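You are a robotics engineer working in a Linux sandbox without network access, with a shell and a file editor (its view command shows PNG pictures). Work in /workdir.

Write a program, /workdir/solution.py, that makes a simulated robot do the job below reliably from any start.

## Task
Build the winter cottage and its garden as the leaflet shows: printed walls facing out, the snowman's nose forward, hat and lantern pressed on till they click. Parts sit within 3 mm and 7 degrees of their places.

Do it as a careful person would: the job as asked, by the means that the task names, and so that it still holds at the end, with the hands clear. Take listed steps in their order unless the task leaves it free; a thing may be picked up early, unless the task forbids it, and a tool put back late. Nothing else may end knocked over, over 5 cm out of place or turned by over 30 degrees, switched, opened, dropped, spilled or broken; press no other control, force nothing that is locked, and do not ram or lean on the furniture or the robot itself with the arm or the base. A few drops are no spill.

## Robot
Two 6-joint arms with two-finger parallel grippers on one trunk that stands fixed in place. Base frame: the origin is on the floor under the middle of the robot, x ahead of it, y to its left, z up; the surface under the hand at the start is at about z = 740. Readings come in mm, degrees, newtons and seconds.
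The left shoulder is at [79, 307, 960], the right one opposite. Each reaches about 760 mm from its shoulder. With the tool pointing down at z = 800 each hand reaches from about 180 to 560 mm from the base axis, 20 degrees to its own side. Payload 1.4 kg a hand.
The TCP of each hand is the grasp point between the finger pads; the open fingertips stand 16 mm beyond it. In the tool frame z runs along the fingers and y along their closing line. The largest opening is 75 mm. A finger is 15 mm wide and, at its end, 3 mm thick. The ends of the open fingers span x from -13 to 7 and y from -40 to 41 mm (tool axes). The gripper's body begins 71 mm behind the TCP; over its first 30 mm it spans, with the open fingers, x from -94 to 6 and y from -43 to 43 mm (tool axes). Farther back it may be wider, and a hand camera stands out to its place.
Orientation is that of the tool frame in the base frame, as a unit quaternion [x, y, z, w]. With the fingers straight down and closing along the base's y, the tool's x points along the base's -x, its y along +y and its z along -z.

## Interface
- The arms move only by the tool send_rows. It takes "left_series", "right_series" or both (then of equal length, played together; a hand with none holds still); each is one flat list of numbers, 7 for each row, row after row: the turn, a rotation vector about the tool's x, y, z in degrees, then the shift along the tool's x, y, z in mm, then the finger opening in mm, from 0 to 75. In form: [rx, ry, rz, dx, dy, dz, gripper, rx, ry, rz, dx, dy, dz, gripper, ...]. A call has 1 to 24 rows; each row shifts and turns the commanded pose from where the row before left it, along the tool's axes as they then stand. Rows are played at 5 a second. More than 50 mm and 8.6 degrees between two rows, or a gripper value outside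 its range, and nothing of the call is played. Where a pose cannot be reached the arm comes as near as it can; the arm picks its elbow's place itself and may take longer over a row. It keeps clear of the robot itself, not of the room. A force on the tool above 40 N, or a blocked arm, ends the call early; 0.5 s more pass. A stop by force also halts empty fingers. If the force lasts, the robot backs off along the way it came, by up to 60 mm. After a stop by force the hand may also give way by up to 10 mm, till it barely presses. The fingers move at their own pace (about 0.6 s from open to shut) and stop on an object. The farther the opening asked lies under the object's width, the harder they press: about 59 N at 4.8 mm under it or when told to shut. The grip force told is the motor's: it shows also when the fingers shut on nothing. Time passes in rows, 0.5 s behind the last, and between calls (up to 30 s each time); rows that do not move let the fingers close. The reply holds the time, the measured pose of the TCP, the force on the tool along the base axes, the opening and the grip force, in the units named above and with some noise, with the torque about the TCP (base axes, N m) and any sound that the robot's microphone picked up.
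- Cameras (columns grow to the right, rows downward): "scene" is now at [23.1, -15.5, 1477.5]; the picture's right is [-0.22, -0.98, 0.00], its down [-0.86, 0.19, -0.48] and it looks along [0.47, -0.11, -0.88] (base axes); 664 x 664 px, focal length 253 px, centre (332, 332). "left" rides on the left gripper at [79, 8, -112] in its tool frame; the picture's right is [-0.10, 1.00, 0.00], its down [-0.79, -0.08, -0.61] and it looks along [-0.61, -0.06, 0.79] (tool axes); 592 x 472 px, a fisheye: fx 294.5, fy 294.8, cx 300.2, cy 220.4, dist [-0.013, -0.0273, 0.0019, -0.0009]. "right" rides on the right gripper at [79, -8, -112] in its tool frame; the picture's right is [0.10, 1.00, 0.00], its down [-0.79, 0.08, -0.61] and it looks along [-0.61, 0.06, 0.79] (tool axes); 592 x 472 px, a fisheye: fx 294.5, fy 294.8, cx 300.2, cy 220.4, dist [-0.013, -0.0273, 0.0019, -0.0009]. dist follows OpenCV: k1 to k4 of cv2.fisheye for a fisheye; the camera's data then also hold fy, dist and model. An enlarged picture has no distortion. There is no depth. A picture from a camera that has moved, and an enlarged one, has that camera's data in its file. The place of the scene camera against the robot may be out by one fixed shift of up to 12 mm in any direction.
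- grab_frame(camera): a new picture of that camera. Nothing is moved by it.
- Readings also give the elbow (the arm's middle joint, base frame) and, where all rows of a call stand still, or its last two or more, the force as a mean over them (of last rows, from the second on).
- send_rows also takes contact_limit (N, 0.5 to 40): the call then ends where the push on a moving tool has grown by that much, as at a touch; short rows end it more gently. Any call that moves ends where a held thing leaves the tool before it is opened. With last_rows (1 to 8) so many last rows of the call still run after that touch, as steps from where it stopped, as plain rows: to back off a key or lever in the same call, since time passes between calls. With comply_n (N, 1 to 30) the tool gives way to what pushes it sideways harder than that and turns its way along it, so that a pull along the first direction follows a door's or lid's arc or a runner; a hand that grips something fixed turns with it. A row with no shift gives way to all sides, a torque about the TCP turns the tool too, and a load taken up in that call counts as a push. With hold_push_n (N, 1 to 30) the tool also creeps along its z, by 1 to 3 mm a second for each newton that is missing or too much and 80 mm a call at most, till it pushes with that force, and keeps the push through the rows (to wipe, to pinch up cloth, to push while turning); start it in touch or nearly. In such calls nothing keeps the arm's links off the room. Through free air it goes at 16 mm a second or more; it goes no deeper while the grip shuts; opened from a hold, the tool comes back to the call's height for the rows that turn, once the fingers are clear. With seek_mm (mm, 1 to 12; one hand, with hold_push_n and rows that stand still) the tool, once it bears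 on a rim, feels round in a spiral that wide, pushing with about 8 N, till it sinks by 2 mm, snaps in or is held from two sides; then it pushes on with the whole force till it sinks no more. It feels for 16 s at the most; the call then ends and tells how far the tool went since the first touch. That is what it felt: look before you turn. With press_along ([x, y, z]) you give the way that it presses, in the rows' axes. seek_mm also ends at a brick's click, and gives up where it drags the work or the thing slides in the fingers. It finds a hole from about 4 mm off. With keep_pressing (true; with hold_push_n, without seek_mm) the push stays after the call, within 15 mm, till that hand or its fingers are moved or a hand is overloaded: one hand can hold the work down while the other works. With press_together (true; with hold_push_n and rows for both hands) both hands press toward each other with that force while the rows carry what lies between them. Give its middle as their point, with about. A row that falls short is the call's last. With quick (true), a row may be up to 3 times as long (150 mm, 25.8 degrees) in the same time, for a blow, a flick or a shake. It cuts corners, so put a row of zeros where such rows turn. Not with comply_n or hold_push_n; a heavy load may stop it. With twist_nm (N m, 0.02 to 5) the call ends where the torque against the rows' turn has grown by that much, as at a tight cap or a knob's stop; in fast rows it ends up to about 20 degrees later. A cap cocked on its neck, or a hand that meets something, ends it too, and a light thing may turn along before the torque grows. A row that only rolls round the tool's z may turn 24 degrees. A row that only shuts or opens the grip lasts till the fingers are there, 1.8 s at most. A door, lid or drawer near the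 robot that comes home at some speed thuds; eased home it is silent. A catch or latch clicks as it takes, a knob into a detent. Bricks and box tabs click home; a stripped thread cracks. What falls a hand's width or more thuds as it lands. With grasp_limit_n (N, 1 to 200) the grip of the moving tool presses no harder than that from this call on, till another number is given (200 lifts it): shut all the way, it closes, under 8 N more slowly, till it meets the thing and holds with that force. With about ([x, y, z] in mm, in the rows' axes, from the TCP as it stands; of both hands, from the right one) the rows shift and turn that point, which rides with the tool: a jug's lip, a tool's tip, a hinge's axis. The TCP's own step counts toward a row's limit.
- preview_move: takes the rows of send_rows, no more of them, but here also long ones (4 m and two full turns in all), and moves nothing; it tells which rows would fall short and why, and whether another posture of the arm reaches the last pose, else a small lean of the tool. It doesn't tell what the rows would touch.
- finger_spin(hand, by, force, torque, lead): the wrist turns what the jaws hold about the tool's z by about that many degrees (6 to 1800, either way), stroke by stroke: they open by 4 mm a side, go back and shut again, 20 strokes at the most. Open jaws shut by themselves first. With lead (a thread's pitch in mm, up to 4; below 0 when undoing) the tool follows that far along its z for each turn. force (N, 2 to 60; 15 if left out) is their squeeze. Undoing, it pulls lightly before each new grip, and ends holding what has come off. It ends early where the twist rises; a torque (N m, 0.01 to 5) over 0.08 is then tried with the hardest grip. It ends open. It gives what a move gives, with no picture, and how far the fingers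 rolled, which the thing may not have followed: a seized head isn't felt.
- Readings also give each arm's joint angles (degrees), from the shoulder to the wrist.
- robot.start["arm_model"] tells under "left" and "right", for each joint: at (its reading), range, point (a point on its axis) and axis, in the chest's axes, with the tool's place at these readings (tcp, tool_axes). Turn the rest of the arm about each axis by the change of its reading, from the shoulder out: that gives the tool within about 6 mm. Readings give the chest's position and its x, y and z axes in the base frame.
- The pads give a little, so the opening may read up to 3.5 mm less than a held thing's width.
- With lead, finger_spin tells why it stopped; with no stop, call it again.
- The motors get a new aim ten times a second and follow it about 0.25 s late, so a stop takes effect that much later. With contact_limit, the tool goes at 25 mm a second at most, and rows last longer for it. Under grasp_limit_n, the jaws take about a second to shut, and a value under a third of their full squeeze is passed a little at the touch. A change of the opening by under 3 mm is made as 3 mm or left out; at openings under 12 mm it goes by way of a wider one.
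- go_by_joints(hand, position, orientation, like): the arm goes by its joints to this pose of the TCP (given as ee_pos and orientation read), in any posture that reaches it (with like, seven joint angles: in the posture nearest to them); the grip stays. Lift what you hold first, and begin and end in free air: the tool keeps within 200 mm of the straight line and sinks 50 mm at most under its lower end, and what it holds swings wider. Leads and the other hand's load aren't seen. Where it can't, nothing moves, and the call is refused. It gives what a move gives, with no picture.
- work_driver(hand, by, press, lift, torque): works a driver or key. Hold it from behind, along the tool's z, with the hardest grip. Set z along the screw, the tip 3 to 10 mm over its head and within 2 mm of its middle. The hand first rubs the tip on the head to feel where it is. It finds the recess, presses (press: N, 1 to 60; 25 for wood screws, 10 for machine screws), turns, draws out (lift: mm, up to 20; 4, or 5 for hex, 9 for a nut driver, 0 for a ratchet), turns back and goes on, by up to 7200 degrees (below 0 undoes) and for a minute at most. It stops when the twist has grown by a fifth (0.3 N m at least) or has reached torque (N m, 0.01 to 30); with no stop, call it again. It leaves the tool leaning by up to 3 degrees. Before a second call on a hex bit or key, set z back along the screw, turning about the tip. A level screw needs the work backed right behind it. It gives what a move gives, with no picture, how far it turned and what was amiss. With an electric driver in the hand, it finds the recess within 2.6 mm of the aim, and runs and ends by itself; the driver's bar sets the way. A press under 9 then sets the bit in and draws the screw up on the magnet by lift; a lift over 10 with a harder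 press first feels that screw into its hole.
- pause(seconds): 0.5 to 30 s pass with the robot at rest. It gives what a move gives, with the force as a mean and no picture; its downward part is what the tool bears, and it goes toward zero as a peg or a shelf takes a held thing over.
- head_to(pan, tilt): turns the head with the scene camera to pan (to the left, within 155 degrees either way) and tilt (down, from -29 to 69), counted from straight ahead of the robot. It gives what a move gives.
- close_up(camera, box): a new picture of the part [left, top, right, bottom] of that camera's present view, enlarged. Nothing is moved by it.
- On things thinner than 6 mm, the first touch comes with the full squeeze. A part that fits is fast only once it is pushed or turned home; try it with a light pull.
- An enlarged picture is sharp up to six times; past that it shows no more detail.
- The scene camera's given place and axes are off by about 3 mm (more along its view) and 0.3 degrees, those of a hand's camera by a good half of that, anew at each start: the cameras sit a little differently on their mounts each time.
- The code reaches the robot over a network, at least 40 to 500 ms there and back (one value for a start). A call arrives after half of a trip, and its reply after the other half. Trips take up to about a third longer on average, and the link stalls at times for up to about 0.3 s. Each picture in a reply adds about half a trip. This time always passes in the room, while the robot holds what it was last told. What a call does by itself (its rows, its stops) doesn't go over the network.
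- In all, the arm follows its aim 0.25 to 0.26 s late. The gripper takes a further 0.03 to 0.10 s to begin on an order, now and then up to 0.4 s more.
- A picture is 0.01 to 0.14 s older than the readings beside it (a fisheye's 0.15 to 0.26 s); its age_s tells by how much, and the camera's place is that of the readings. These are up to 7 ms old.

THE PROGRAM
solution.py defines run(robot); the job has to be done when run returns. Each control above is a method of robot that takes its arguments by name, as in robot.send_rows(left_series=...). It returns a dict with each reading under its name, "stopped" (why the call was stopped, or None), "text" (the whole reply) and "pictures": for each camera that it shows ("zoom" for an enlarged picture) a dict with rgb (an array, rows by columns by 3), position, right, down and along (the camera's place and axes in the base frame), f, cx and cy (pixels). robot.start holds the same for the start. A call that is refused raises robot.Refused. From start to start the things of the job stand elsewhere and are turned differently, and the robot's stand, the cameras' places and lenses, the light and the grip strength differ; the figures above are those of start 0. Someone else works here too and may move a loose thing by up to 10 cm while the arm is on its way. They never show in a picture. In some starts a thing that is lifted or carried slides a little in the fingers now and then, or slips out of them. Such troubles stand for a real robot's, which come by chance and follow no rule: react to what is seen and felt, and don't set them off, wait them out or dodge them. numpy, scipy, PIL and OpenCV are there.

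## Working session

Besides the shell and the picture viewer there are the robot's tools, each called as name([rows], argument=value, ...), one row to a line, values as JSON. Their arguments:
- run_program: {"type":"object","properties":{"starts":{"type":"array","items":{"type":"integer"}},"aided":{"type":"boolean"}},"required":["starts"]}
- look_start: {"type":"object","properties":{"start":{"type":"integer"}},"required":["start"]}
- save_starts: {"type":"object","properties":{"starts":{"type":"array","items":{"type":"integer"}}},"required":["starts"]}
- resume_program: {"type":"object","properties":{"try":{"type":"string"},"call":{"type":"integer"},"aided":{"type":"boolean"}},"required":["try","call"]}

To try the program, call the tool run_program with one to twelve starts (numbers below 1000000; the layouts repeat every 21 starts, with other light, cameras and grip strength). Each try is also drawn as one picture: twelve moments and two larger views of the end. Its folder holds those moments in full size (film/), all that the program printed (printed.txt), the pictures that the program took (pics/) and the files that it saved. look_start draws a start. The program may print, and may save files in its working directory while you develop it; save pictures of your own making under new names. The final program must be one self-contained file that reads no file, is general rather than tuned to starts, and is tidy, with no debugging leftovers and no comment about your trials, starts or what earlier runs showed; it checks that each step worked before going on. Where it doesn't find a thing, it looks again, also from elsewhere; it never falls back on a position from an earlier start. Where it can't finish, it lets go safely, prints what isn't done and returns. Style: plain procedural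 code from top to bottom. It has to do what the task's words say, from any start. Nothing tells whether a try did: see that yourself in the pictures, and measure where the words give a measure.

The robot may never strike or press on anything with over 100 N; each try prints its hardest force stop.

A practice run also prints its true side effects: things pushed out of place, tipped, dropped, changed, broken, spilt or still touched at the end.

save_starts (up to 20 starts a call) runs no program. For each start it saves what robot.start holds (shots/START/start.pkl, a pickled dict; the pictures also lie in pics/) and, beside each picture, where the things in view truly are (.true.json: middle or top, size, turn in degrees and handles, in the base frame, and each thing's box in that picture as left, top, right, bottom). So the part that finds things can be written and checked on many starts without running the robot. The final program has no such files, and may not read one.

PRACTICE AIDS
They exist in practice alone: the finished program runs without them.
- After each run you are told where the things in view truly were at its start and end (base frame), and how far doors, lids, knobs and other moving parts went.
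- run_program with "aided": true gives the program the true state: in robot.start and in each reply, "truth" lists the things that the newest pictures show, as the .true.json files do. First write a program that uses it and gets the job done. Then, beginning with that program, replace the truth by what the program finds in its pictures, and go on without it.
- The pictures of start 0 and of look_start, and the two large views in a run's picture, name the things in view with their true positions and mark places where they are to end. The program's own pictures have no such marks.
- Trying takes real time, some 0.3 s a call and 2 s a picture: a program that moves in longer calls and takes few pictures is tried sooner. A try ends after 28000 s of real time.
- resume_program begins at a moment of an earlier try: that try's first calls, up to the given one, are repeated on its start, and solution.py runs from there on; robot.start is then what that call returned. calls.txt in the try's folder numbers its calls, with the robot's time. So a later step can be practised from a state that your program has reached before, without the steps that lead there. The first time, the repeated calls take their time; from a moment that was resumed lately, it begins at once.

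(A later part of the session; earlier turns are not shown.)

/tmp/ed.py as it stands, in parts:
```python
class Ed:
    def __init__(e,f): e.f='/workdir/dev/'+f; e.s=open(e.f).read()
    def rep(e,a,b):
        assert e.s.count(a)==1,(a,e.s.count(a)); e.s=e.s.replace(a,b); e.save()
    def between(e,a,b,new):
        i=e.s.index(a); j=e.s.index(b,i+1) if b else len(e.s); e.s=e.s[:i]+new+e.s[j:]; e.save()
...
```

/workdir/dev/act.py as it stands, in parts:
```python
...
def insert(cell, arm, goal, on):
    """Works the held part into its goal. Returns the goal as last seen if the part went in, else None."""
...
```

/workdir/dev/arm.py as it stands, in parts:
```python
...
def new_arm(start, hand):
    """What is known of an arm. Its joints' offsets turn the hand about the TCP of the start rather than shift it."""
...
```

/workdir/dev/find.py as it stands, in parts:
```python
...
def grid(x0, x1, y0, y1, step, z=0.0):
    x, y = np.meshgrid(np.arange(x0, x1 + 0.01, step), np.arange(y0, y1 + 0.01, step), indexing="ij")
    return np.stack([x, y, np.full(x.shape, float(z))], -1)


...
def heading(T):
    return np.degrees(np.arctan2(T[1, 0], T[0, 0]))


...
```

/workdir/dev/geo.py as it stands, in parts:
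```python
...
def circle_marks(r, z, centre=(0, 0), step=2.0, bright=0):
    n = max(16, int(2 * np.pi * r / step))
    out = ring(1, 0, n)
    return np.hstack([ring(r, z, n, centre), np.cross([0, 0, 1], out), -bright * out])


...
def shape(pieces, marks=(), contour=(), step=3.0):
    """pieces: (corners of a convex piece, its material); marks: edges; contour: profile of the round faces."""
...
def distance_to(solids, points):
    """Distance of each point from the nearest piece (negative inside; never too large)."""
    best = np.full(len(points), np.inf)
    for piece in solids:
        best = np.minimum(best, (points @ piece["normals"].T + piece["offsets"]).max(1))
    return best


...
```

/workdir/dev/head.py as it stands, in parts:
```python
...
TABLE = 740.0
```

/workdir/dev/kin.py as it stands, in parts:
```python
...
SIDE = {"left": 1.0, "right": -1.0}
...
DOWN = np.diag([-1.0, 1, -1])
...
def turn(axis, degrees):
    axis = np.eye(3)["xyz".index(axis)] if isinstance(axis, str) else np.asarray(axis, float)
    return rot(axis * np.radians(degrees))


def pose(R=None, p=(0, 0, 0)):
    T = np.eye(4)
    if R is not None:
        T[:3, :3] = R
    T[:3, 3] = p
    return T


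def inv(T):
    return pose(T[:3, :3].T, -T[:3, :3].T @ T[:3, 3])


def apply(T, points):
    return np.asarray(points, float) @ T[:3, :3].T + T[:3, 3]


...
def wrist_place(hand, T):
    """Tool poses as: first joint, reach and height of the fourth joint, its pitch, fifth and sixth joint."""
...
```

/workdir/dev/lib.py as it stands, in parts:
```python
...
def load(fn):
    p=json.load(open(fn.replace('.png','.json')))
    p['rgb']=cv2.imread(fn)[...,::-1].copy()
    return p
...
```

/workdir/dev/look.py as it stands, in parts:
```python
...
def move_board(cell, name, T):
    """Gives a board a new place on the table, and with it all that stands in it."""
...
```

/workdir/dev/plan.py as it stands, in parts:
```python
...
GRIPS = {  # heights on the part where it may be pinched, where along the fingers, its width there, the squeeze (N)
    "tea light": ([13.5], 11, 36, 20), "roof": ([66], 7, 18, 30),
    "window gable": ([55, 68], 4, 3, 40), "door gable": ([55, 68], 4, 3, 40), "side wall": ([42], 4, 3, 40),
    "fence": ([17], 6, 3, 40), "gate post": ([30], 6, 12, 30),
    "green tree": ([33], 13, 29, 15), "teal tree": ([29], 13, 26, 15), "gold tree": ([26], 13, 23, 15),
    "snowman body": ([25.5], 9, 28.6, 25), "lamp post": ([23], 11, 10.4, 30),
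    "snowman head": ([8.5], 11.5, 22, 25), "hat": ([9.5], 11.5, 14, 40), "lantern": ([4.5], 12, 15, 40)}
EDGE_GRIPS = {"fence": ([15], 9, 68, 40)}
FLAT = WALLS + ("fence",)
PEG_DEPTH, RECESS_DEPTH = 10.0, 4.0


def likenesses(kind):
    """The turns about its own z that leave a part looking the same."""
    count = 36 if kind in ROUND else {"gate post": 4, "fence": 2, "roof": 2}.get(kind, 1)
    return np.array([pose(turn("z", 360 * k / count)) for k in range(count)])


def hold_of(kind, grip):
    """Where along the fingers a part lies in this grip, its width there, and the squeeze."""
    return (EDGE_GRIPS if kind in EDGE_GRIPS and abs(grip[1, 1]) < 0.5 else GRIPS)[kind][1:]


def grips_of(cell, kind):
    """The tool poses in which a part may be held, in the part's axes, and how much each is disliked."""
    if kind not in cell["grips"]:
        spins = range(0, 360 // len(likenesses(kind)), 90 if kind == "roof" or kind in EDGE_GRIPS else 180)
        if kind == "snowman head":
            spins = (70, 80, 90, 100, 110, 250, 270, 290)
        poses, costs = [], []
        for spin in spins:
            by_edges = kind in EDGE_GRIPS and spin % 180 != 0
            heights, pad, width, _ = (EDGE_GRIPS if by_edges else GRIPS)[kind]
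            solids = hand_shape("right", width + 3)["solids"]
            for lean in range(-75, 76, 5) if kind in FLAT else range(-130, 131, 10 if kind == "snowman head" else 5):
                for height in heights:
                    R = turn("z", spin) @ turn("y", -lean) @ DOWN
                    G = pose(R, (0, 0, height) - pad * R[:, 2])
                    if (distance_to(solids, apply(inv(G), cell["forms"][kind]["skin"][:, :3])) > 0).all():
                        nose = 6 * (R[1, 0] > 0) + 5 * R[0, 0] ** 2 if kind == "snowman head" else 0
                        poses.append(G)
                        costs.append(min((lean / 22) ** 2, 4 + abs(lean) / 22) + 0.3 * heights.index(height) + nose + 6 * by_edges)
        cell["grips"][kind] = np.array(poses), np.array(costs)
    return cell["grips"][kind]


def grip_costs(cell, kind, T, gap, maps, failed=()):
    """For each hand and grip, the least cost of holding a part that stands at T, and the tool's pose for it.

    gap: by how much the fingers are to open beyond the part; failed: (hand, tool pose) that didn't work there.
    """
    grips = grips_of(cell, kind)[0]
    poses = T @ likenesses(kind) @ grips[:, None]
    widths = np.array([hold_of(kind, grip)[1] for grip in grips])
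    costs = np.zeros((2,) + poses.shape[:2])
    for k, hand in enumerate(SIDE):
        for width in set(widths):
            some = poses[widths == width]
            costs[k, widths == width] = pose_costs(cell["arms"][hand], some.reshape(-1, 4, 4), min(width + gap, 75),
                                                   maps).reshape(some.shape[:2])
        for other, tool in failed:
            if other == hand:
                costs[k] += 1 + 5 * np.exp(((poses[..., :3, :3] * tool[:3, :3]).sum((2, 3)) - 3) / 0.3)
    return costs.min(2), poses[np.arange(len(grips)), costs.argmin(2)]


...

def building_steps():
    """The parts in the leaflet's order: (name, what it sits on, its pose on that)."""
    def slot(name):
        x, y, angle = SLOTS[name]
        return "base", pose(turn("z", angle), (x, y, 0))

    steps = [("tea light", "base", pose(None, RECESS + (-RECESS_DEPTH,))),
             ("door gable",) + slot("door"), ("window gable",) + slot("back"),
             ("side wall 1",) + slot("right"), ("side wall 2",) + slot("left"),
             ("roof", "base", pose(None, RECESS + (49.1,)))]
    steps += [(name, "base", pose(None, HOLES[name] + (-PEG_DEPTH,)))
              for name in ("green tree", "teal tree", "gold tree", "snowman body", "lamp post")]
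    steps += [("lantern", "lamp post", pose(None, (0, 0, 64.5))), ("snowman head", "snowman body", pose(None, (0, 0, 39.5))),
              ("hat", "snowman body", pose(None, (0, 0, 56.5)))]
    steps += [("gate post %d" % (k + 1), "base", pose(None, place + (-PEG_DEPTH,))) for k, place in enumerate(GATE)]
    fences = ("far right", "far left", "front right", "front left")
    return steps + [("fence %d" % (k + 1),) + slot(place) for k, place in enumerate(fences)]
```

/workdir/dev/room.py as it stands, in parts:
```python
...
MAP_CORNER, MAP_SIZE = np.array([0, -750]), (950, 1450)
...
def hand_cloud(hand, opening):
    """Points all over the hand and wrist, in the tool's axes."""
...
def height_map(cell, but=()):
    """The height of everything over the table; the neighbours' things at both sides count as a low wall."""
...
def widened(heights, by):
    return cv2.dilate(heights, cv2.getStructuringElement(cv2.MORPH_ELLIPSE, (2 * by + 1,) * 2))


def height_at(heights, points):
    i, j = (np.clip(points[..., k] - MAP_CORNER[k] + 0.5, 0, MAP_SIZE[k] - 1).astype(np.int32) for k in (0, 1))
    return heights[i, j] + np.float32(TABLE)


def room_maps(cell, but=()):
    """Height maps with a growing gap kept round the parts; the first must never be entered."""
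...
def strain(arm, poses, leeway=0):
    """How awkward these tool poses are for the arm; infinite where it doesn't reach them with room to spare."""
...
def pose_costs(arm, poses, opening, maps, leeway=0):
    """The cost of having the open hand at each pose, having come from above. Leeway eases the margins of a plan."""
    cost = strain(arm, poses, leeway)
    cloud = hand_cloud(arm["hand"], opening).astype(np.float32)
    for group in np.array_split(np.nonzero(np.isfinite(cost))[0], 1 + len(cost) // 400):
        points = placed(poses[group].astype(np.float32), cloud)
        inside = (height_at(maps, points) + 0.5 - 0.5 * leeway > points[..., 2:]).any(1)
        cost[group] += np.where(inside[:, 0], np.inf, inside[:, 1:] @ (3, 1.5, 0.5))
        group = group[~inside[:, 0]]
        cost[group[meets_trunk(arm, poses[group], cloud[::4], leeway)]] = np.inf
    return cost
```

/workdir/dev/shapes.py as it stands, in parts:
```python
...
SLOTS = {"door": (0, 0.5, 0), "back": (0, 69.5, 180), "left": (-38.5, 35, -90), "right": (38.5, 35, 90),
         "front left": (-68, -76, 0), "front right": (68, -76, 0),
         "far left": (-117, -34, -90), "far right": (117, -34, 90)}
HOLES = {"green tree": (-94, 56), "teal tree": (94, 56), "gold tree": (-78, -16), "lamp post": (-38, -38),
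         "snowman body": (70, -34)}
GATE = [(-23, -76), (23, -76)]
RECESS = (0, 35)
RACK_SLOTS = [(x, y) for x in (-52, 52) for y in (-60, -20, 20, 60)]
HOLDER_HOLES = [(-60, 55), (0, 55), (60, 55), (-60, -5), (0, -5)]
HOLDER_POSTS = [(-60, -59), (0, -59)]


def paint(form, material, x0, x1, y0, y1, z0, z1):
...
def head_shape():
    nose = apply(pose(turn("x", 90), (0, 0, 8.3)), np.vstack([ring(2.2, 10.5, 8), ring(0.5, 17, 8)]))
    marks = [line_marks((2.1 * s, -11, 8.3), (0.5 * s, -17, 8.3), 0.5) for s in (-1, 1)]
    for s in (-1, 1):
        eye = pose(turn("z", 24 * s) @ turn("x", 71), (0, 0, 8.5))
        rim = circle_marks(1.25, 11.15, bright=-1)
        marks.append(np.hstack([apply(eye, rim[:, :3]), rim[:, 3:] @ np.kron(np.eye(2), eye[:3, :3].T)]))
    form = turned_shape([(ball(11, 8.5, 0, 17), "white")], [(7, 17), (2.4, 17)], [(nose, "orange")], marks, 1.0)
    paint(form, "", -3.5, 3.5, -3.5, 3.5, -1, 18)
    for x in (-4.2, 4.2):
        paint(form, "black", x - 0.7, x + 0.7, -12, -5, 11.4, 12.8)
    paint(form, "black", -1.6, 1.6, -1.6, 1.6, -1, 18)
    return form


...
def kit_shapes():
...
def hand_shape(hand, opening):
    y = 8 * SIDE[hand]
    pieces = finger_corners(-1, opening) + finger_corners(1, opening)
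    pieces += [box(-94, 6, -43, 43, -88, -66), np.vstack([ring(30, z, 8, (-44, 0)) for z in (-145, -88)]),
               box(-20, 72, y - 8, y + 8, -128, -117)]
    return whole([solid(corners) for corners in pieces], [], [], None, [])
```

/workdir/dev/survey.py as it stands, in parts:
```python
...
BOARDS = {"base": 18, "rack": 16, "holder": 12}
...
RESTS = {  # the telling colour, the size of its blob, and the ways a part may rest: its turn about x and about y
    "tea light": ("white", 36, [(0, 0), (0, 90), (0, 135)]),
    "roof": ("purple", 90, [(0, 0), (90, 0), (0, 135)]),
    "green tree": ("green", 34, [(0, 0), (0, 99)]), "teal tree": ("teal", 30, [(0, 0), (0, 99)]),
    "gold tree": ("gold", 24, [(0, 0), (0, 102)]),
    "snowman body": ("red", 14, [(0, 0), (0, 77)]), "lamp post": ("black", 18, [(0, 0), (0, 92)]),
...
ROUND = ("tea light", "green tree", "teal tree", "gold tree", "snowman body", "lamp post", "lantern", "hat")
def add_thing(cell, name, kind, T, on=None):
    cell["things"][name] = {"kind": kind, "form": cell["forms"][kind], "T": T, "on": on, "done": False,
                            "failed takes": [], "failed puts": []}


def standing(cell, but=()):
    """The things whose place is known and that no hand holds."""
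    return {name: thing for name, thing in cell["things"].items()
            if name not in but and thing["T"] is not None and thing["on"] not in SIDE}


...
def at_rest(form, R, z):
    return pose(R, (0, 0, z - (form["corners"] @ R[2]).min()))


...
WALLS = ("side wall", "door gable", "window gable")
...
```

```bash
cd /workdir/dev; cat ed.py; cat > /tmp/ed1.py <<'EOF'
import sys; sys.path.insert(0,'/workdir/dev')
from ed import Ed
e=Ed('shapes.py')
e.rep('turn("z", 24 * s)','turn("z", 22.5 * s)'); e.rep('circle_marks(1.25, 11.15','circle_marks(1.15, 11.15')

e=Ed('plan.py')
e.between('def grip_costs(', 'def building_steps', '''def grip_costs(cell, kind, T, gap, maps, failed=(), leeway=0):
    """For each hand and grip, the least cost of holding a part that stands at T, and the tool's pose for it.

    gap: by how much the fingers are to open beyond the part; failed: (hand, tool pose) that didn't work there.
    """
    grips = grips_of(cell, kind)[0]
    poses = T @ likenesses(kind) @ grips[:, None]
    widths = np.array([hold_of(kind, grip)[1] for grip in grips])
    costs = np.zeros((2,) + poses.shape[:2])
    for k, hand in enumerate(SIDE):
        for width in set(widths):
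            some = poses[widths == width]
            costs[k, widths == width] = pose_costs(cell["arms"][hand], some.reshape(-1, 4, 4),
                                                   min(width + gap - 2 * leeway, 75), maps, leeway).reshape(some.shape[:2])
        for other, tool in failed:
            if other == hand:
                costs[k] += 1 + 5 * np.exp(((poses[..., :3, :3] * tool[:3, :3]).sum((2, 3)) - 3) / 0.3)
    return costs.min(2), poses[np.arange(len(grips)), costs.argmin(2)]


def pose_on(cell, on, place):
    """The pose of a place that is given in the axes of the thing named, or else of the robot."""
    return place if on is None else cell["things"][on]["T"] @ place


def free_spots(cell, name, maps, count):
    """Places on the table, in reach of both hands where possible, with room all round for a part."""
    free = (maps[..., 0] == 0).astype(np.uint8)
    free[:int(cell["front"] - MAP_CORNER[0])] = 0
    points = grid(230, 560, -420, 360, 10, TABLE).reshape(-1, 3)
    room = height_at(cv2.distanceTransform(free, cv2.DIST_L2, 3), points) - TABLE
    room -= 0.8 * cell["things"][name]["form"]["radius"]
    worth = np.where(room > 10, np.minimum(room, 45) - 0.08 * np.hypot(points[:, 0] - 340, points[:, 1]), -np.inf)
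    spots = []
    while len(spots) < count and np.isfinite(worth.max()):
        spots.append(points[worth.argmax()])
        worth[np.linalg.norm(points - spots[-1], axis=1) < 70] = -np.inf
    return spots


def stopovers(cell, name, maps):
    """Where a part may be put down for a new grip: (the board that it then stands in, its place)."""
    form, kind = cell["things"][name]["form"], cell["things"][name]["kind"]
    if kind in FLAT:
        slots = [("base", pose(turn("z", a), (x, y, 0))) for x, y, a in SLOTS.values()]
        slots += [("rack", pose(None, (x, y, 0))) for x, y in RACK_SLOTS]
        return [(on, place @ pose(turn("z", a))) for on, place in slots for a in (0, 180)[:2 // len(likenesses(kind))]
                if height_at(maps[..., 0], apply(pose_on(cell, on, place), grid(-41, 41, 0, 0, 2))).max() < TABLE + 20]
    found = []
    for spot in free_spots(cell, name, maps, 5):
        for a, b in RESTS[kind][2]:
            T = at_rest(form, turn("x", a) @ turn("y", b), TABLE)
            T[:2, 3] -= apply(T, form["centre"])[:2]
            yaws = [0] if kind in ROUND and abs(T[2, 2]) > 0.99 else range(0, 360, 30)
            found += [(None, pose(turn("z", yaw), spot * (1, 1, 0)) @ T) for yaw in yaws]
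    return found


def plan_move(cell, name, later=None, leeway=0):
    """The first leg of the cheapest way to bring a part to its place, with stopovers if need be, or None.

    With later, which is the cell as it will be by then, the part is to wait at its first stopover.
    """
    thing = cell["things"][name]
    kind, maps = thing["kind"], room_maps(cell, [name])
    maps_then = room_maps(later, [name]) if later else maps
    dislike = grips_of(cell, kind)[1]
    take, tools = grip_costs(cell, kind, thing["T"], 11, maps, thing["failed takes"], leeway)
    goal = pose_on(later or cell, *STEPS[name])
    onward = grip_costs(cell, kind, goal, 7, maps_then, thing["failed puts"], leeway)[0] + dislike
    stops, leg, target = [STEPS[name]], onward + (np.inf if later else 0), np.zeros(take.shape, int)
    if (take + leg).min() > 16 and np.isfinite(take).any():
        maps = np.maximum(maps, maps_then)
        stops += stopovers(cell, name, maps)
        poses = [pose_on(cell, *stop) for stop in stops[1:]]
        rests = np.array([grip_costs(cell, kind, T, 11, maps, thing["failed stops"])[0] for T in poses])
        risks = np.array([10 if T[2, 2] > 0.99 else 14 for T in poses])
        for _ in range(3 if poses else 0):
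            through = rests + dislike + ((rests + onward).min((1, 2)) + risks)[:, None, None]
            target = np.where(through.min(0) < leg, through.argmin(0) + 1, target)
            leg, onward = np.minimum(leg, through.min(0)), np.minimum(onward, through.min(0))
    best = np.unravel_index((take + leg).argmin(), take.shape)
    if not np.isfinite((take + leg)[best]):
        return None
    return {"arm": cell["arms"][list(SIDE)[best[0]]], "tool": tools[best], "stop": stops[target[best]],
            "last leg": target[best] == 0, "cost": (take + leg)[best]}


def as_built(cell, name, board=None, T=None):
    """A copy of the cell as it will be when a part's turn comes, and with a board drawn to T."""
    later = dict(cell, things={other: dict(thing) for other, thing in cell["things"].items()})
    if board:
        move_board(later, board, T)
    for other in list(STEPS)[:list(STEPS).index(name)]:
        later["things"][other].update(T=pose_on(later, *STEPS[other]), on="base")
    return later


def plan_drag(cell, board, name):
    """Where to draw a board if a flat part's place on it is barely in reach; else None."""
    things = cell["things"]
    kind, now = things[name]["kind"], things[board]["T"]
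    place = STEPS[name][1] if board == "base" else inv(now) @ things[name]["T"]

    def cost_at(T):
        maps = room_maps(as_built(cell, name, board, T), [name])
        costs = grip_costs(cell, kind, pose(None, (8, 0, 0)) @ T @ place, 11, maps)[0]
        return (costs + grips_of(cell, kind)[1]).min()

    best, least = None, cost_at(now) - 10
    if least < 0:
        return None
    members = [other for other, thing in things.items() if other == board or thing["on"] == board]
    others = widened(height_map(cell, members), 3)
    boards = widened(height_map(cell, [other for other in things if other == board or other not in BOARDS]), 3)
    for back in (15, 28, 40):
        for angle in (0,) if board == "base" else (0, -10, 10, -20, 20):
            T = pose(None, (-back, 0, 0)) @ things[board]["home"] @ pose(turn("z", angle))
            outline = apply(T, things[board]["form"]["skin"][:, :3])
            if (height_at(boards, outline) == TABLE).all():
                cost = cost_at(T) - 8 + 0.02 * back + 0.04 * abs(angle) + 4 * (height_at(others, outline) > TABLE).any()
                best, least = (T, cost) if cost < least else (best, least)
    return best


def plan_handle(cell, board, T):
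    """By which of its walls, and how held, a board is best drawn to T: (name, arm, tool's pose), or None."""
    choices, arms = [(np.inf, None)], list(cell["arms"].values())
    for name, thing in standing(cell).items():
        if thing["on"] == board and thing["kind"] in WALLS:
            costs, tools = grip_costs(cell, thing["kind"], thing["T"], 11, room_maps(cell, [name]), thing["failed takes"])
            costs += grips_of(cell, thing["kind"])[1]
            costs += [strain(arm, T @ inv(cell["things"][board]["T"]) @ tools[k]) for k, arm in enumerate(arms)]
            k = np.unravel_index(costs.argmin(), costs.shape)
            choices.append((costs[k], (name, arms[k[0]], tools[k])))
    return min(choices, key=lambda choice: choice[0])[1]


def plan_aside(cell, name, board=None, T=None):
    """The move that puts a loose part aside if it will be hard to take in its turn, or a board is to run into it."""
    thing, later = cell["things"][name], as_built(cell, name, board, T)
    if thing["T"] is None or thing["on"]:
        return None
    then = plan_move(later, name)
    cost = then["cost"] if then else np.inf
    if board and distance_to(cell["forms"][board]["solids"], apply(inv(T) @ thing["T"], thing["form"]["skin"][:, :3])).min() < 4:
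        cost = np.inf
    move = plan_move(cell, name, later) if cost > 18 else None
    return move if move and move["cost"] < cost - 3 else None


''')
s=open('plan.py').read()
i=s.index('def building_steps')
steps=s[i:]; s=s[:i].rstrip('\n')+'\n'
open('plan.py','w').write(s)
open('shapes.py','a').write('''

def building_steps():
    """The parts in the leaflet's order, each with what it sits on and its pose on that."""
    def slot(name):
        x, y, angle = SLOTS[name]
        return "base", pose(turn("z", angle), (x, y, 0))

    steps = {"tea light": ("base", pose(None, RECESS + (-RECESS_DEPTH,))),
             "door gable": slot("door"), "window gable": slot("back"),
             "side wall 1": slot("right"), "side wall 2": slot("left"), "roof": ("base", pose(None, RECESS + (49.1,)))}
    for name in ("green tree", "teal tree", "gold tree", "snowman body", "lamp post"):
        steps[name] = "base", pose(None, HOLES[name] + (-PEG_DEPTH,))
    for name, on, height in (("lantern", "lamp post", 64.5), ("snowman head", "snowman body", 39.5),
                             ("hat", "snowman body", 56.5)):
        steps[name] = on, pose(None, (0, 0, height))
    for k, place in enumerate(GATE):
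        steps["gate post %d" % (k + 1)] = "base", pose(None, place + (-PEG_DEPTH,))
    for k, place in enumerate(("far right", "far left", "front right", "front left")):
        steps["fence %d" % (k + 1)] = slot(place)
    return steps


STEPS = building_steps()
''')
e=Ed('plan.py'); e.rep('PEG_DEPTH, RECESS_DEPTH = 10.0, 4.0\n','')
e=Ed('shapes.py'); e.rep('HOLDER_POSTS = [(-60, -59), (0, -59)]\n','HOLDER_POSTS = [(-60, -59), (0, -59)]\nPEG_DEPTH, RECESS_DEPTH = 10.0, 4.0\n')
e=Ed('survey.py')
e.rep('''"on": on, "done": False,
                            "failed takes": [], "failed puts": []}''','''"on": on, "home": T, "last": T, "done": False,
                            "failed takes": [], "failed puts": [], "failed stops": [], "haunts": [], "not at": []}''')
EOF
python3 /tmp/ed1.py
cat > /tmp/pl.py <<'EOF'
import sys,time;sys.path.insert(0,'/workdir/dev')
from lib import *
F=kit_shapes();C=pickle.load(open('/tmp/cells.pkl','rb'));GR={}
start=pickle.load(open('/workdir/shots/0/start.pkl','rb'))
def mk(i):
    cell={'forms':F,'things':{},'grips':GR,'arms':{h:new_arm(start,h) for h in SIDE},'front':C[i].get('front',240)}
    for k,v in C[i].items():
        if k!='front': add_thing(cell,k,*v)
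    ys=np.hstack([apply(t['T'],t['form']['corners'])[:,1] for t in standing(cell).values()])
    cell['band']=(ys.min()-25,ys.max()+25)
    return cell
EOF
cat > /tmp/pl2.py <<'EOF'
import sys; sys.path.insert(0,'/tmp')
from pl import *
dx=float(sys.argv[1])
ab=lambda name:''.join(w[:2] for w in name.split())
def tag(th,m):
    G=inv(th['T'])@m['tool']
    return '%s%s%.0f/%.0f'%(m['arm']['hand'][0].upper(),'e'*bool(th['kind']=='fence' and abs(G[1,1])<.5),np.degrees(np.arccos(-G[2,2])),m['cost'])
def clear(cell,*a):
    s=''
    for n in STEPS:
        m=plan_aside(cell,n,*a)
        if m: th=cell['things'][n]; s+='{%s:%s@%d,%d}'%(ab(n),tag(th,m),*m['stop'][1][:2,3]); th['T']=pose_on(cell,*m['stop'])
    return s
for i in (map(int,sys.argv[2:]) if len(sys.argv)>2 else range(20)):
    cell=mk(i);s='%d:'%i;t=time.time()
    for a in cell['arms'].values(): a['errors'][0]=dx
    s+=clear(cell)
    for k,name in enumerate(STEPS):
        th=cell['things'][name]
        s+=' '+ab(name)+'='
        if th['kind'] in WALLS:
            for b,n in [('base',n) for n in list(STEPS)[k:] if cell['things'][n]['kind'] in FLAT]+[('rack',name)]:
                if not any(t['on']==b and t['kind'] in WALLS for t in cell['things'].values()): continue
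                T=plan_drag(cell,b,n)
                if T is not None:
                    s+=clear(cell,b,T); h=plan_handle(cell,b,T)
                    s+='[%s,%s,%s,%.0f,%.0f]'%(b,ab(n),h and ab(h[0]),(T-cell['things'][b]['T'])[0,3],heading(T)-heading(cell['things'][b]['T']))
                    if h: move_board(cell,b,T)
        if th['T'] is None: s+='?'
        for leg in range(4 if th['T'] is not None else 0):
            for lw in (0,1,2):
                m=plan_move(cell,name,leeway=lw)
                if m: break
            s+='!'*lw
            if m is None:
                maps=room_maps(cell,[name])
                s+='NONE(%d,%d)'%tuple(np.isfinite(grip_costs(cell,th['kind'],T,9,maps)[0]).sum() for T in (th['T'],pose_on(cell,*STEPS[name])));break
            s+=tag(th,m)
            th['T']=pose_on(cell,*m['stop'])
            if m['last leg']: break
            s+='>'
        th['T']=pose_on(cell,*STEPS[name]); th['on']='base'
    print(' '.join(w for w in s.split(' ') if not __import__('re').fullmatch(r'\w+=[LR]\d+/[0-7]|siwa.=L\d+/1\d>R\d+/\d',w)),'%.0fs'%(time.time()-t),flush=True)
EOF
(python3 /tmp/pl2.py 0 > /tmp/pl_0.txt &  python3 /tmp/pl2.py -20 > /tmp/pl_m20.txt; wait); cat /tmp/pl_0.txt; echo; cat /tmp/pl_m20.txt
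```

```text
class Ed:
    def __init__(e,f): e.f='/workdir/dev/'+f; e.s=open(e.f).read()
    def rep(e,a,b):
        assert e.s.count(a)==1,(a,e.s.count(a)); e.s=e.s.replace(a,b); e.save()
    def between(e,a,b,new):
        i=e.s.index(a); j=e.s.index(b,i+1) if b else len(e.s); e.s=e.s[:i]+new+e.s[j:]; e.save()
    def save(e): open(e.f,'w').write(e.s)
0: doga=L55/12 wiga={grtr:R5/12@300,-160}[base,wiga,doga,-40,0][rack,wiga,siwa1,-28,20]L20/16>R30/4 la=L55/9 snhe=R10/17>R20/3 26s
1: doga=L45/9 wiga={ro:L5/12@340,80}[rack,wiga,siwa1,-40,20]L20/19>R35/7 la=R75/11 ha=R30/8 13s
2: wiga=L35/10 siwa1=L25/9 la=R60/10 8s
3: lapo=? la=R65/29>L50/8 snhe=R10/12 19s
4:{la:L70/33@325,119} la=L65/10 snhe=R20/14 12s
5: wiga=[rack,wiga,siwa1,-28,20]L10/14>R20/2 la=R70/29>R50/8 31s
6: doga=L10/17>L15/1 wiga={la:L60/29@305,-139}[rack,wiga,siwa1,-40,-10]L30/4 siwa2=L5/18>L20/4 snbo=R55/8 la=R50/8 snhe=R10/27>L30/17 fe1=!!NONE(36,0) fe3=L30/8 27s
7: la=R75/15 snhe=R10/11 10s
8: wiga=L5/14>R20/2 la=R70/16 7s
9: wiga=L15/19>R40/6 siwa2=L25/11 fe1=R35/9 7s
10:{ha:R15/14@510,-150} la=R75/36>R55/11 19s
11: wiga={ro:L5/12@330,70}[rack,wiga,siwa1,-15,0]L20/22>R40/9 la=L45/8 snhe=R0/8 11s
12: wiga=L25/17>R20/3 la=R55/10 snhe=R20/18>R10/3 15s
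13: wiga=[base,fe3,doga,-15,0]L10/16>R25/3 la=R55/11 10s
14: doga=[rack,doga,siwa1,-15,10]L50/9 wiga=[base,wiga,doga,-40,0]L45/22>R25/4 la=!!NONE(0,56) snhe=!!NONE(0,45) fe1=Re35/10 fe4=Le35/22>L25/3 18s
15: wiga=L10/18>R40/5 siwa2=L20/9 8s
16: la=R110/35>R50/8 snhe=R20/12 20s
17: doga=L35/8 wiga=[rack,wiga,siwa1,-40,20]L15/17>R40/5 la=R60/9 10s
18: wiga=L45/12 la=R90/31>R50/8 21s
19: la=R55/9 snhe=? 8s

0: doga=[rack,doga,siwa1,-28,20]L60/11 wiga={grtr:R5/12@300,-160}[base,wiga,doga,-40,0]L25/20>R40/8 la=L55/10 snhe=R10/17>R20/3 fe1=Re25/9 25s
1: doga=[rack,doga,siwa1,-15,0]L50/11 wiga={snhe:R0/13@302,-138}[base,wiga,doga,-28,0]{ro:L5/12@340,90}[rack,wiga,siwa1,-25,20]L20/18>R30/6 la=R75/12 ha=R35/8 fe1=Re25/9 19s
2: wiga=L10/14>R25/3 la=R65/10 8s
3: wiga=L35/11 siwa1=L25/9 lapo=? la=R55/10 snhe=R10/12 7s
4:{la:L70/33@325,119} la=L65/10 snhe=L30/12 12s
5: wiga=[rack,wiga,siwa1,-40,20]L10/15>R25/3 siwa2=L20/8 la=R65/12 11s
6: doga={la:L60/29@305,-139}[rack,doga,siwa1,-40,-10]L5/16>L20/2 wiga=[base,siwa1,doga,-40,0]L40/6 siwa2=L5/18>L20/4 la=R50/8 snhe=R10/25>L30/14 fe1=!!NONE(30,0) fe3=L25/9 30s
7: la=R75/14 snhe=R20/12 9s
8: wiga=L5/17>R25/3 siwa2=L25/9 la=R70/16 7s
9: wiga=[rack,wiga,siwa1,-15,20]L15/21>R50/9 fe1=Re35/10 10s
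10:{ha:R15/14@510,-150} la=R70/35>R55/11 18s
11: doga=L45/9 wiga=[base,wiga,doga,-40,0]{ro:L5/12@330,90}[rack,wiga,siwa1,-40,20]L15/16>R25/4 la=L55/10 snhe=R0/8 fe1=Re25/9 12s
12: doga=L45/8 wiga=L35/23>R10/6 snbo=!R50/9 la=R55/10 snhe=R30/26>R20/4 fe3=L40/8 fe4=L45/8 14s
13: wiga=[base,fe3,doga,-15,0][rack,wiga,siwa1,-40,10]L10/16>R30/4 siwa2=L20/9 la=R55/11 12s
14: doga=[rack,doga,siwa1,-15,10]L55/11 wiga=[base,wiga,doga,-40,0]{ro:L5/12@320,40}[rack,wiga,siwa1,-25,10]L30/19>R35/6 la=!!NONE(0,53) snhe=!!NONE(0,46) fe1=Re30/10 22s
15: wiga=L15/22>R45/8 siwa2=L25/12 snhe=L30/8 7s
16: wiga={ro:L5/12@320,210}[rack,wiga,siwa1,-28,10]L20/9 la=R115/37>R50/8 snhe=R20/18>R20/3 40s
17: doga=L10/17>R25/3 wiga=[rack,wiga,siwa1,-40,20]L15/19>R45/8 siwa2=L10/20>R25/9 la=R60/10 fe1=L50/8 10s
18: wiga=L10/15>R30/3 siwa2=L25/9 la=R85/30>R50/8 21s
19: la=L55/9 snhe=? 8s
```

```bash
cd /workdir/dev; cat > /tmp/t6.py <<'EOF'
import sys; sys.path.insert(0,'/tmp')
from pl import *
cell=mk(6)
for dx in (0,-20):
  for a in cell['arms'].values(): a['errors'][0]=dx
  for back,side,ang in ((0,0,0),(40,0,0),(45,0,0),(40,0,10),(40,0,20),(40,0,-10),(40,0,-20),(35,25,0),(35,-25,0)):
    T=pose(None,(-back,side,0))@cell['things']['base']['T']@pose(turn('z',ang))
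    L=as_built(cell,'fence 1','base',T); goal=pose_on(L,*STEPS['fence 1']); maps=room_maps(L,['fence 1'])
    g,d=grips_of(cell,'fence')
    free=grip_costs(cell,'fence',goal,7,maps*0)[0]+d
    c=grip_costs(cell,'fence',goal,7,maps)[0]+d
    def desc(c):
        k=np.unravel_index(c.argmin(),c.shape); G=g[k[1]]
        return '%s%s%.0f/%.1f n%d'%('LR'[k[0]],'e'*bool(abs(G[1,1])<.5),np.degrees(np.arccos(-G[2,2])),c[k],np.isfinite(c).sum())
    print(dx,back,side,ang,goal[:2,3].round(),'free',desc(free),'built',desc(c))
EOF
python3 /tmp/t6.py
```

```text
0 0 0 0 [649.  91.] free Le40/10.0 n6 built L75/inf n0
0 40 0 0 [609.  91.] free Le30/8.7 n11 built L75/inf n0
0 45 0 0 [604.  91.] free Le30/8.5 n15 built L75/inf n0
0 40 0 10 [612. 112.] free L45/6.0 n16 built L40/6.0 n2
0 40 0 20 [611. 133.] free L35/3.8 n17 built L35/3.8 n3
0 40 0 -10 [602.  71.] free Le30/8.5 n11 built L75/inf n0
0 40 0 -20 [592.  52.] free R50/6.4 n14 built R50/6.4 n3
0 35 25 0 [614. 116.] free Le30/8.4 n9 built L75/inf n0
0 35 -25 0 [614.  66.] free Le35/9.2 n11 built L60/16.3 n1
-20 0 0 0 [649.  91.] free Le45/10.9 n5 built L75/inf n0
-20 40 0 0 [609.  91.] free Le35/9.3 n8 built L75/inf n0
-20 45 0 0 [604.  91.] free Le35/9.1 n8 built L75/inf n0
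-20 40 0 10 [612. 112.] free L50/8.4 n12 built L75/inf n0
-20 40 0 20 [611. 133.] free L40/5.3 n12 built L40/5.3 n1
-20 40 0 -10 [602.  71.] free Le35/9.0 n8 built L75/inf n0
-20 40 0 -20 [592.  52.] free R60/7.9 n10 built R55/8.0 n1
-20 35 25 0 [614. 116.] free Le35/9.0 n7 built L75/inf n0
-20 35 -25 0 [614.  66.] free Le40/9.9 n8 built L75/inf n0
```

```bash
cd /workdir/dev; cat > /tmp/ed2.py <<'EOF'
import sys; sys.path.insert(0,'/workdir/dev')
from ed import Ed
e=Ed('plan.py')
e.rep('EDGE_GRIPS = {"fence": ([15], 9, 68, 40)}\n','END_GRIPS = {"fence": ([15], 9, 68, 40), "lantern": ([10.5], 13, 21, 15)}  # the same, from end to end\n')
e.between('def hold_of(','def grip_costs(','''def hold_of(kind, grip):
    """With the tool at this pose in a part's axes: the heights for it, where along the fingers, the width, the squeeze."""
    by_ends = kind in END_GRIPS and abs(grip[2 if kind in ROUND else 0, 1]) > 0.7
    return (END_GRIPS if by_ends else GRIPS)[kind]


def grips_of(cell, kind):
    """The tool poses in which a part may be held, in the part's axes, and how much each is disliked."""
    if kind not in cell["grips"]:
        spins = range(0, 360 // len(likenesses(kind)), 90 if kind in ("roof", "fence") else 180)
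        leans = range(-75, 76, 5) if kind in FLAT else range(-130, 131, 5)
        if kind == "snowman head":
            spins, leans = (70, 80, 90, 100, 110, 250, 270, 290), leans[::2]
        turns = [(turn("z", spin) @ turn("y", -lean), min((lean / 22) ** 2, 4 + abs(lean) / 22))
                 for spin in spins for lean in leans]
        if kind == "lantern":
            turns += [(turn("z", spin) @ turn("x", roll), 3) for spin in (0, 5) for roll in (90, -90)]
        poses, costs = [], []
        for R, cost in turns:
            R = R @ DOWN
            heights, pad, width, _ = hold_of(kind, R)
            solids = hand_shape("right", width + 3)["solids"]
            cost += 6 * (width != GRIPS[kind][2]) + (6 * (R[1, 0] > 0) + 5 * R[0, 0] ** 2) * (kind == "snowman head")
            for k, height in enumerate(heights):
                grip = pose(R, (0, 0, height) - pad * R[:, 2])
                if (distance_to(solids, apply(inv(grip), cell["forms"][kind]["skin"][:, :3])) > 0).all():
                    poses.append(grip)
                    costs.append(cost + 0.3 * k)
        cell["grips"][kind] = np.array(poses), np.array(costs)
    return cell["grips"][kind]


''')
e.rep('widths = np.array([hold_of(kind, grip)[1] for grip in grips])','widths = np.array([hold_of(kind, grip)[2] for grip in grips])')
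e.between('def plan_drag(','def plan_handle(','''def plan_drag(cell, board):
    """Where to draw a board if a flat part's place in it is barely in reach; else None."""
    things, now = cell["things"], cell["things"][board]["T"]
    places = {name: STEPS[name][1] if board == "base" else inv(now) @ thing["T"]
              for name, thing in standing(cell).items() if thing["on"] == "rack"}

    def costs_at(T):
        for name, place in places.items():
            kind, maps = things[name]["kind"], room_maps(as_built(cell, name, board, T), [name])
            costs = grip_costs(cell, kind, pose(None, (8, 0, 0)) @ T @ place, 11 if board == "rack" else 7, maps)[0]
            yield np.clip((costs + grips_of(cell, kind)[1]).min() - 5, 0, 30)

    costs = list(costs_at(now))
    if max(costs, default=0) < 5:
        return None
    members = [other for other, thing in things.items() if other == board or thing["on"] == board]
    others = widened(height_map(cell, members), 3)
    boards = widened(height_map(cell, [other for other in things if other == board or other not in BOARDS]), 3)
    choices = [(sum(costs) - 2, None)]
    for back in (15, 28, 40):
        for angle in (0, -10, 10, -19, 19):
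            T = pose(None, (-back, 0, 0)) @ things[board]["home"] @ pose(turn("z", angle))
            outline = apply(T, things[board]["form"]["skin"][:, :3])
            if (height_at(boards, outline) == TABLE).all():
                effort = 0.02 * back + (0.2 if board == "base" else 0.05) * abs(angle)
                choices.append((sum(costs_at(T)) + effort + 3 * (height_at(others, outline) > TABLE).any(), T))
    return min(choices, key=lambda choice: choice[0])[1]


''')
e=Ed('../../tmp/pl2.py')
e.between("        if th['kind'] in WALLS:","        if th['T'] is None: s+='?'","""        b={'door gable':'rack','window gable':'base'}.get(name)
        T=plan_drag(cell,b) if b else None
        if T is not None:
            s+=clear(cell,b,T); h=plan_handle(cell,b,T)
            s+='[%s,%s,%.0f,%.0f]'%(b,h and ab(h[0]),(T-cell['things'][b]['T'])[0,3],heading(T)-heading(cell['things'][b]['T']))
            if h: move_board(cell,b,T)
""")
e.rep("th['T']=pose_on(cell,*STEPS[name]); th['on']='base'","th['T']=pose_on(cell,*STEPS[name]); th['on']='base'")
EOF
python3 /tmp/ed2.py
python3 - <<'EOF'
import sys; sys.path.insert(0,'/tmp')
from pl import *
C[14]['snowman head']=('snowman head',pose(turn('z',61),(360,-138,740)),None)
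pickle.dump(C,open('/tmp/cells.pkl','wb'))
EOF
(python3 /tmp/pl2.py 0 0 1 4 5 6 9 10 11 12 13 14 16 17 18 > /tmp/pl_0.txt &  python3 /tmp/pl2.py -20 0 1 4 5 6 9 10 11 12 13 14 16 17 18 > /tmp/pl_m20.txt; wait); cat /tmp/pl_0.txt; echo; cat /tmp/pl_m20.txt
```

```text
0: doga=[rack,siwa1,-40,0]L55/11 wiga={grtr:R5/12@300,-160}[base,doga,-40,0]L20/19>R30/4 la=L55/9 snhe=R10/17>R20/3 38s
1: doga={ro:L5/12@330,40}[rack,siwa1,-40,0]L45/8 wiga=L25/22>R35/7 la=R75/11 ha=R30/8 18s
4: la=R90/33>L55/10 snhe=R20/14 17s
5: doga=[rack,siwa1,-15,0]L20/4 wiga=L40/9 la=R70/29>R50/8 39s
6: doga=[rack,siwa1,-28,-10]L5/16>L15/1 wiga=[base,doga,-40,-19]L35/5 la=L75/14 fe1=L0/18>R50/7 33s
9: wiga=L15/19>R40/6 siwa2=L25/11 fe1=R35/9 6s
10:{ha:R15/14@510,-150} la=R75/36>R55/11 17s
11: doga={ro:L5/12@330,70}[rack,siwa1,-15,0]L40/7 wiga=L20/22>R40/9 la=L45/8 snhe=R0/8 20s
12: wiga=L25/17>R20/3 la=R55/10 snhe=R20/18>R10/3 13s
13: wiga=L10/17>R30/4 la=R55/11 6s
14: doga={ro:L5/13@350,100}[rack,siwa1,-40,19]L50/8 wiga=[base,doga,-28,0]L25/17>R30/5 la=!!NONE(0,55) fe1=Re30/9 28s
16: la=R90/35>R50/8 snhe=R20/12 16s
17: doga=[rack,siwa1,-28,0]L35/7 wiga=L5/19>R35/5 siwa2=L25/10 la=R60/9 18s
18: wiga=L45/12 la=R90/31>R50/8 21s

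0: doga=[rack,siwa1,-28,19]L60/11 wiga={grtr:R5/14@300,-160}{snhe:L30/16@342,-1}[base,doga,-40,-10]L25/17>R30/4 la=L55/10 fe1=Re25/9 37s
1: doga={ro:L5/12@340,80}[rack,siwa1,-40,19]L50/8 wiga={snhe:R0/13@302,-298}[base,doga,-28,0]L25/18>R30/6 la=R75/12 ha=R35/8 fe1=Re25/9 27s
4: la=R90/33>L60/10 snhe=L30/12 17s
5: doga=[rack,siwa1,-15,10]L25/4 wiga=L0/17>R25/3 la=R65/12 17s
6: doga={la:L60/29@305,-139}[rack,siwa1,-40,-10]L5/16>L20/2 wiga=[base,doga,-40,-10]L40/6 la=R50/8 snhe=R40/10 fe1=!!NONE(30,0) fe3=L25/8 37s
9: doga=[rack,siwa1,-15,0]L40/7 wiga=L15/22>R50/9 17s
10:{ha:R15/14@510,-150} la=R70/35>R55/11 16s
11: doga={ro:L5/12@330,60}[rack,siwa1,-28,0]L45/8 wiga=[base,doga,-28,0]L20/21>R35/6 la=L50/8 snhe=R0/8 30s
12: doga=L45/8 wiga=L35/23>R10/6 snbo=!R50/9 la=R55/10 snhe=R30/26>R20/4 fe3=L40/8 fe4=L45/8 12s
13: doga=[rack,siwa1,-15,0]L30/5 wiga=L15/19>R40/6 siwa2=L25/10 la=R55/11 fe1=R35/9 17s
14: doga={ro:L5/13@350,100}[rack,siwa1,-40,19]L55/10 wiga=[base,doga,-40,0]L30/20>R35/6 la=!!NONE(0,53) snhe=R0/8 fe1=Re30/10 25s
16: doga={la:R90/33@305,-159}[rack,siwa1,-15,0]L15/3 wiga=L30/9 la=R50/8 snhe=R20/18>R20/3 46s
17: doga=[rack,siwa1,-28,10]L40/8 wiga=L20/21>R45/8 siwa2=L10/20>R25/9 la=R60/10 fe1=L50/8 17s
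18: wiga=L10/15>R30/3 siwa2=L25/9 la=R85/30>R50/8 20s
```

```bash
cd /workdir/dev; cat > /tmp/t7.py <<'EOF'
import sys; sys.path.insert(0,'/tmp')
from pl import *
cell=mk(14); th=cell['things']['lantern']; T=th['T']; print(T.round(2))
g,d=grips_of(cell,'lantern'); ends=[k for k in range(len(g)) if hold_of('lantern',g[k])[2]==21]; print(len(g),ends)
maps=room_maps(cell,['lantern'])
for hand in SIDE:
  arm=cell['arms'][hand]
  for k in ends:
    P=T@likenesses('lantern')@g[k]
    for p in P:
        if p[2,2]<-0.4 and p[0,2]>0.2:
            pts=apply(p,hand_cloud(hand,32)); gap=pts[:,2]-height_at(maps[...,0],pts); j=gap.argmin()
            pl=wrist_place(hand,p)
            print(hand,k,'lean %.0f'%np.degrees(np.arccos(-p[2,2])),'cam','down' if p[2,0]<0 else 'up','reach %.0f'%np.hypot(pl[1],pl[2]),'strain %.1f'%strain(arm,p[None])[0],'gap %.1f'%gap[j],hand_cloud(hand,32)[j].round()) if p[2,0]<0 else 0
EOF
python3 /tmp/t7.py | sort -k1,1 -k4,4n
```

```text
 [  0.     0.     0.     1.  ]]
 [ -0.99  -0.     0.11 747.1 ]
 [  0.11  -0.17   0.98 -18.67]
57 [53, 54, 55, 56]
[[ -0.02  -0.99  -0.17 648.98]
left 55 lean 16 cam down reach 644 strain inf gap 1.4 [  7. -19.  16.]
left 53 lean 21 cam down reach 627 strain inf gap 0.9 [  7. -19.  16.]
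left 55 lean 26 cam down reach 609 strain inf gap 0.5 [  7. -19.  16.]
left 53 lean 31 cam down reach 592 strain inf gap 0.1 [  7. -19.  16.]
left 55 lean 36 cam down reach 575 strain inf gap -0.3 [  7. -19.  16.]
left 53 lean 41 cam down reach 558 strain inf gap -0.6 [  7. -19.  16.]
left 55 lean 45 cam down reach 542 strain inf gap -0.9 [  7. -19.  16.]
left 53 lean 50 cam down reach 527 strain inf gap -7.5 [ 104.   11. -112.]
left 55 lean 55 cam down reach 513 strain inf gap -21.6 [ 104.   11. -112.]
left 53 lean 60 cam down reach 500 strain 2.0 gap -35.6 [ 104.   11. -112.]
left 55 lean 65 cam down reach 488 strain 1.3 gap -49.4 [ 104.   11. -112.]
right 55 lean 16 cam down reach 607 strain inf gap 1.4 [  7. -19.  16.]
right 53 lean 21 cam down reach 585 strain inf gap 0.9 [  7. -19.  16.]
right 55 lean 26 cam down reach 564 strain inf gap 0.5 [  7. -19.  16.]
right 53 lean 31 cam down reach 543 strain inf gap 0.1 [  7. -19.  16.]
right 55 lean 36 cam down reach 523 strain inf gap -0.3 [  7. -19.  16.]
right 53 lean 41 cam down reach 504 strain 1.8 gap -0.6 [  7. -19.  16.]
right 55 lean 45 cam down reach 486 strain 0.5 gap -0.9 [  7. -19.  16.]
right 53 lean 50 cam down reach 470 strain 0.2 gap -10.0 [ 104.  -11. -112.]
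right 55 lean 55 cam down reach 455 strain 0.2 gap -24.1 [ 104.  -11. -112.]
right 53 lean 60 cam down reach 443 strain 0.2 gap -38.1 [ 104.  -11. -112.]
right 55 lean 65 cam down reach 433 strain 0.2 gap -51.9 [ 104.  -11. -112.]
```

```bash
cd /workdir/dev; cat > /tmp/ed3.py <<'EOF'
import sys; sys.path.insert(0,'/workdir/dev')
from ed import Ed
e=Ed('plan.py')
e.rep('grip = pose(R, (0, 0, height) - pad * R[:, 2])','grip = pose(R, (0, 0, height) - R @ (2 if kind == "lantern" and by_ends else 0, 0, pad))')
e.rep('''            cost += 6 * (width != GRIPS[kind][2]) + (6''','''            by_ends = width != GRIPS[kind][2]
            cost += 6 * by_ends + (6''')
e.rep('''    if not np.isfinite((take + leg)[best]):
        return None
''','''    if not np.isfinite((take + leg)[best]):
        return plan_move(cell, name, later, leeway + 1) if leeway < 2 else None
''')
e.rep('"cost": (take + leg)[best]}','"cost": (take + leg)[best] + 12 * leeway}')
e.rep('''            costs = grip_costs(cell, kind, pose(None, (8, 0, 0)) @ T @ place, 11 if board == "rack" else 7, maps)[0]
            yield np.clip((costs + grips_of(cell, kind)[1]).min() - 5, 0, 30)
''','''            for spare in (8, 0):
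                costs = grip_costs(cell, kind, pose(None, (spare, 0, 0)) @ T @ place, 11 if board == "rack" else 7, maps)[0]
                cost = (costs + grips_of(cell, kind)[1]).min() + 8 - spare
                if np.isfinite(cost):
                    break
            yield np.clip(cost - 5, 0, 30)
''')
e.rep('min(width + gap - 2 * leeway, 75)','min(width + gap - 1.5 * leeway, 75)')
e=Ed('room.py')
e.rep('+ 0.5 - 0.5 * leeway > points','+ 0.5 - 0.7 * leeway > points')
e=Ed('../../tmp/pl2.py')
e.between("            for lw in (0,1,2):","            if m is None:","            m=plan_move(cell,name)\n")
EOF
python3 /tmp/ed3.py
(python3 /tmp/pl2.py -10 4 6 14 16 > /tmp/pl_0.txt &  python3 /tmp/pl2.py -20 6 12 14 > /tmp/pl_m20.txt; wait); cat /tmp/pl_0.txt; echo; cat /tmp/pl_m20.txt; python3 /tmp/pl2.py 15 4 14 7;
python3 - <<'EOF'
import pickle,glob,numpy as np
for d in sorted(glob.glob('/workdir/runs/02[25]_start*')):
    f=sorted(glob.glob(d+'/cp_*.pkl'))
    if f:
        c=pickle.load(open(f[0],'rb')); print(d[-11:],[a['errors'][:3].round() for a in c['arms'].values()])
EOF
```

```text
4: la=R90/32>R50/9 snhe=L30/11 20s
6: doga={la:L60/29@305,-139}[rack,siwa1,-40,-10]L5/16>L20/1 wiga=[base,doga,-40,-19]L35/4 la=R50/8 fe1=L0/19>R55/8 52s
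14:{la:R90/32@305,-119} doga={ro:L5/13@350,100}[rack,siwa1,-40,19]L50/9 wiga=[base,doga,-40,0]L25/18>R30/5 la=R50/8 snhe=R0/8 fe1=Re30/9 31s
16:{la:R90/32@289,-370} doga=[rack,siwa1,-15,0]L10/3 la=R55/9 snhe=R20/18>R20/3 35s

6: doga={la:L60/29@305,-139}[rack,siwa1,-40,-10]L5/16>L20/2 wiga={snbo:L5/15@300,110}[base,doga,-40,10]L35/6 siwa2=L5/18>L20/3 la=R50/8 snhe=R10/25>L30/14 fe1=L5/20>L50/10 fe3=L30/10 66s
12: doga=L45/8 wiga=L35/23>R10/6 snbo=R50/21 la=R55/10 snhe=R30/26>R20/4 fe3=L40/8 fe4=L45/8 17s
14:{la:R90/33@305,-119} doga={ro:L5/13@350,100}[rack,siwa1,-40,19]L55/10 wiga=[base,doga,-40,0]L30/20>R35/6 la=R50/8 snhe=R0/8 fe1=Re30/10 31s
4: la=R65/23 snhe=R20/13 14s
14:{la:R90/31@305,-119} doga=[rack,siwa1,-15,10]L45/7 wiga=L35/22>R40/7 la=R50/8 fe1=Re30/10 21s
7: teli=NONE(0,38) la=R90/32>R50/8 snhe=R10/11 20s
/022_start0 [array([ 23., -11.,  -8.]), array([ 4., -3.,  5.])]
/022_start1 [array([-9.,  6.,  5.]), array([-11.,  -1.,   2.])]
022_start13 [array([-8.,  8.,  6.]), array([-5.,  6.,  1.])]
022_start16 [array([14.,  3.,  3.]), array([30.,  0., -4.])]
/022_start2 [array([-21.,   2.,   4.]), array([21.,  0., -0.])]
/022_start3 [array([12.,  4.,  4.]), array([-2.,  4.,  2.])]
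/025_start0 [array([ 30., -13.,   3.]), array([  9., -10.,   9.])]
025_start13 [array([-8.,  8.,  5.]), array([-5.,  6.,  1.])]
/025_start2 [array([-21.,   3.,   3.]), array([20., -1., -0.])]
/025_start3 [array([11.,  5.,  2.]), array([-3.,  1.,  2.])]
```

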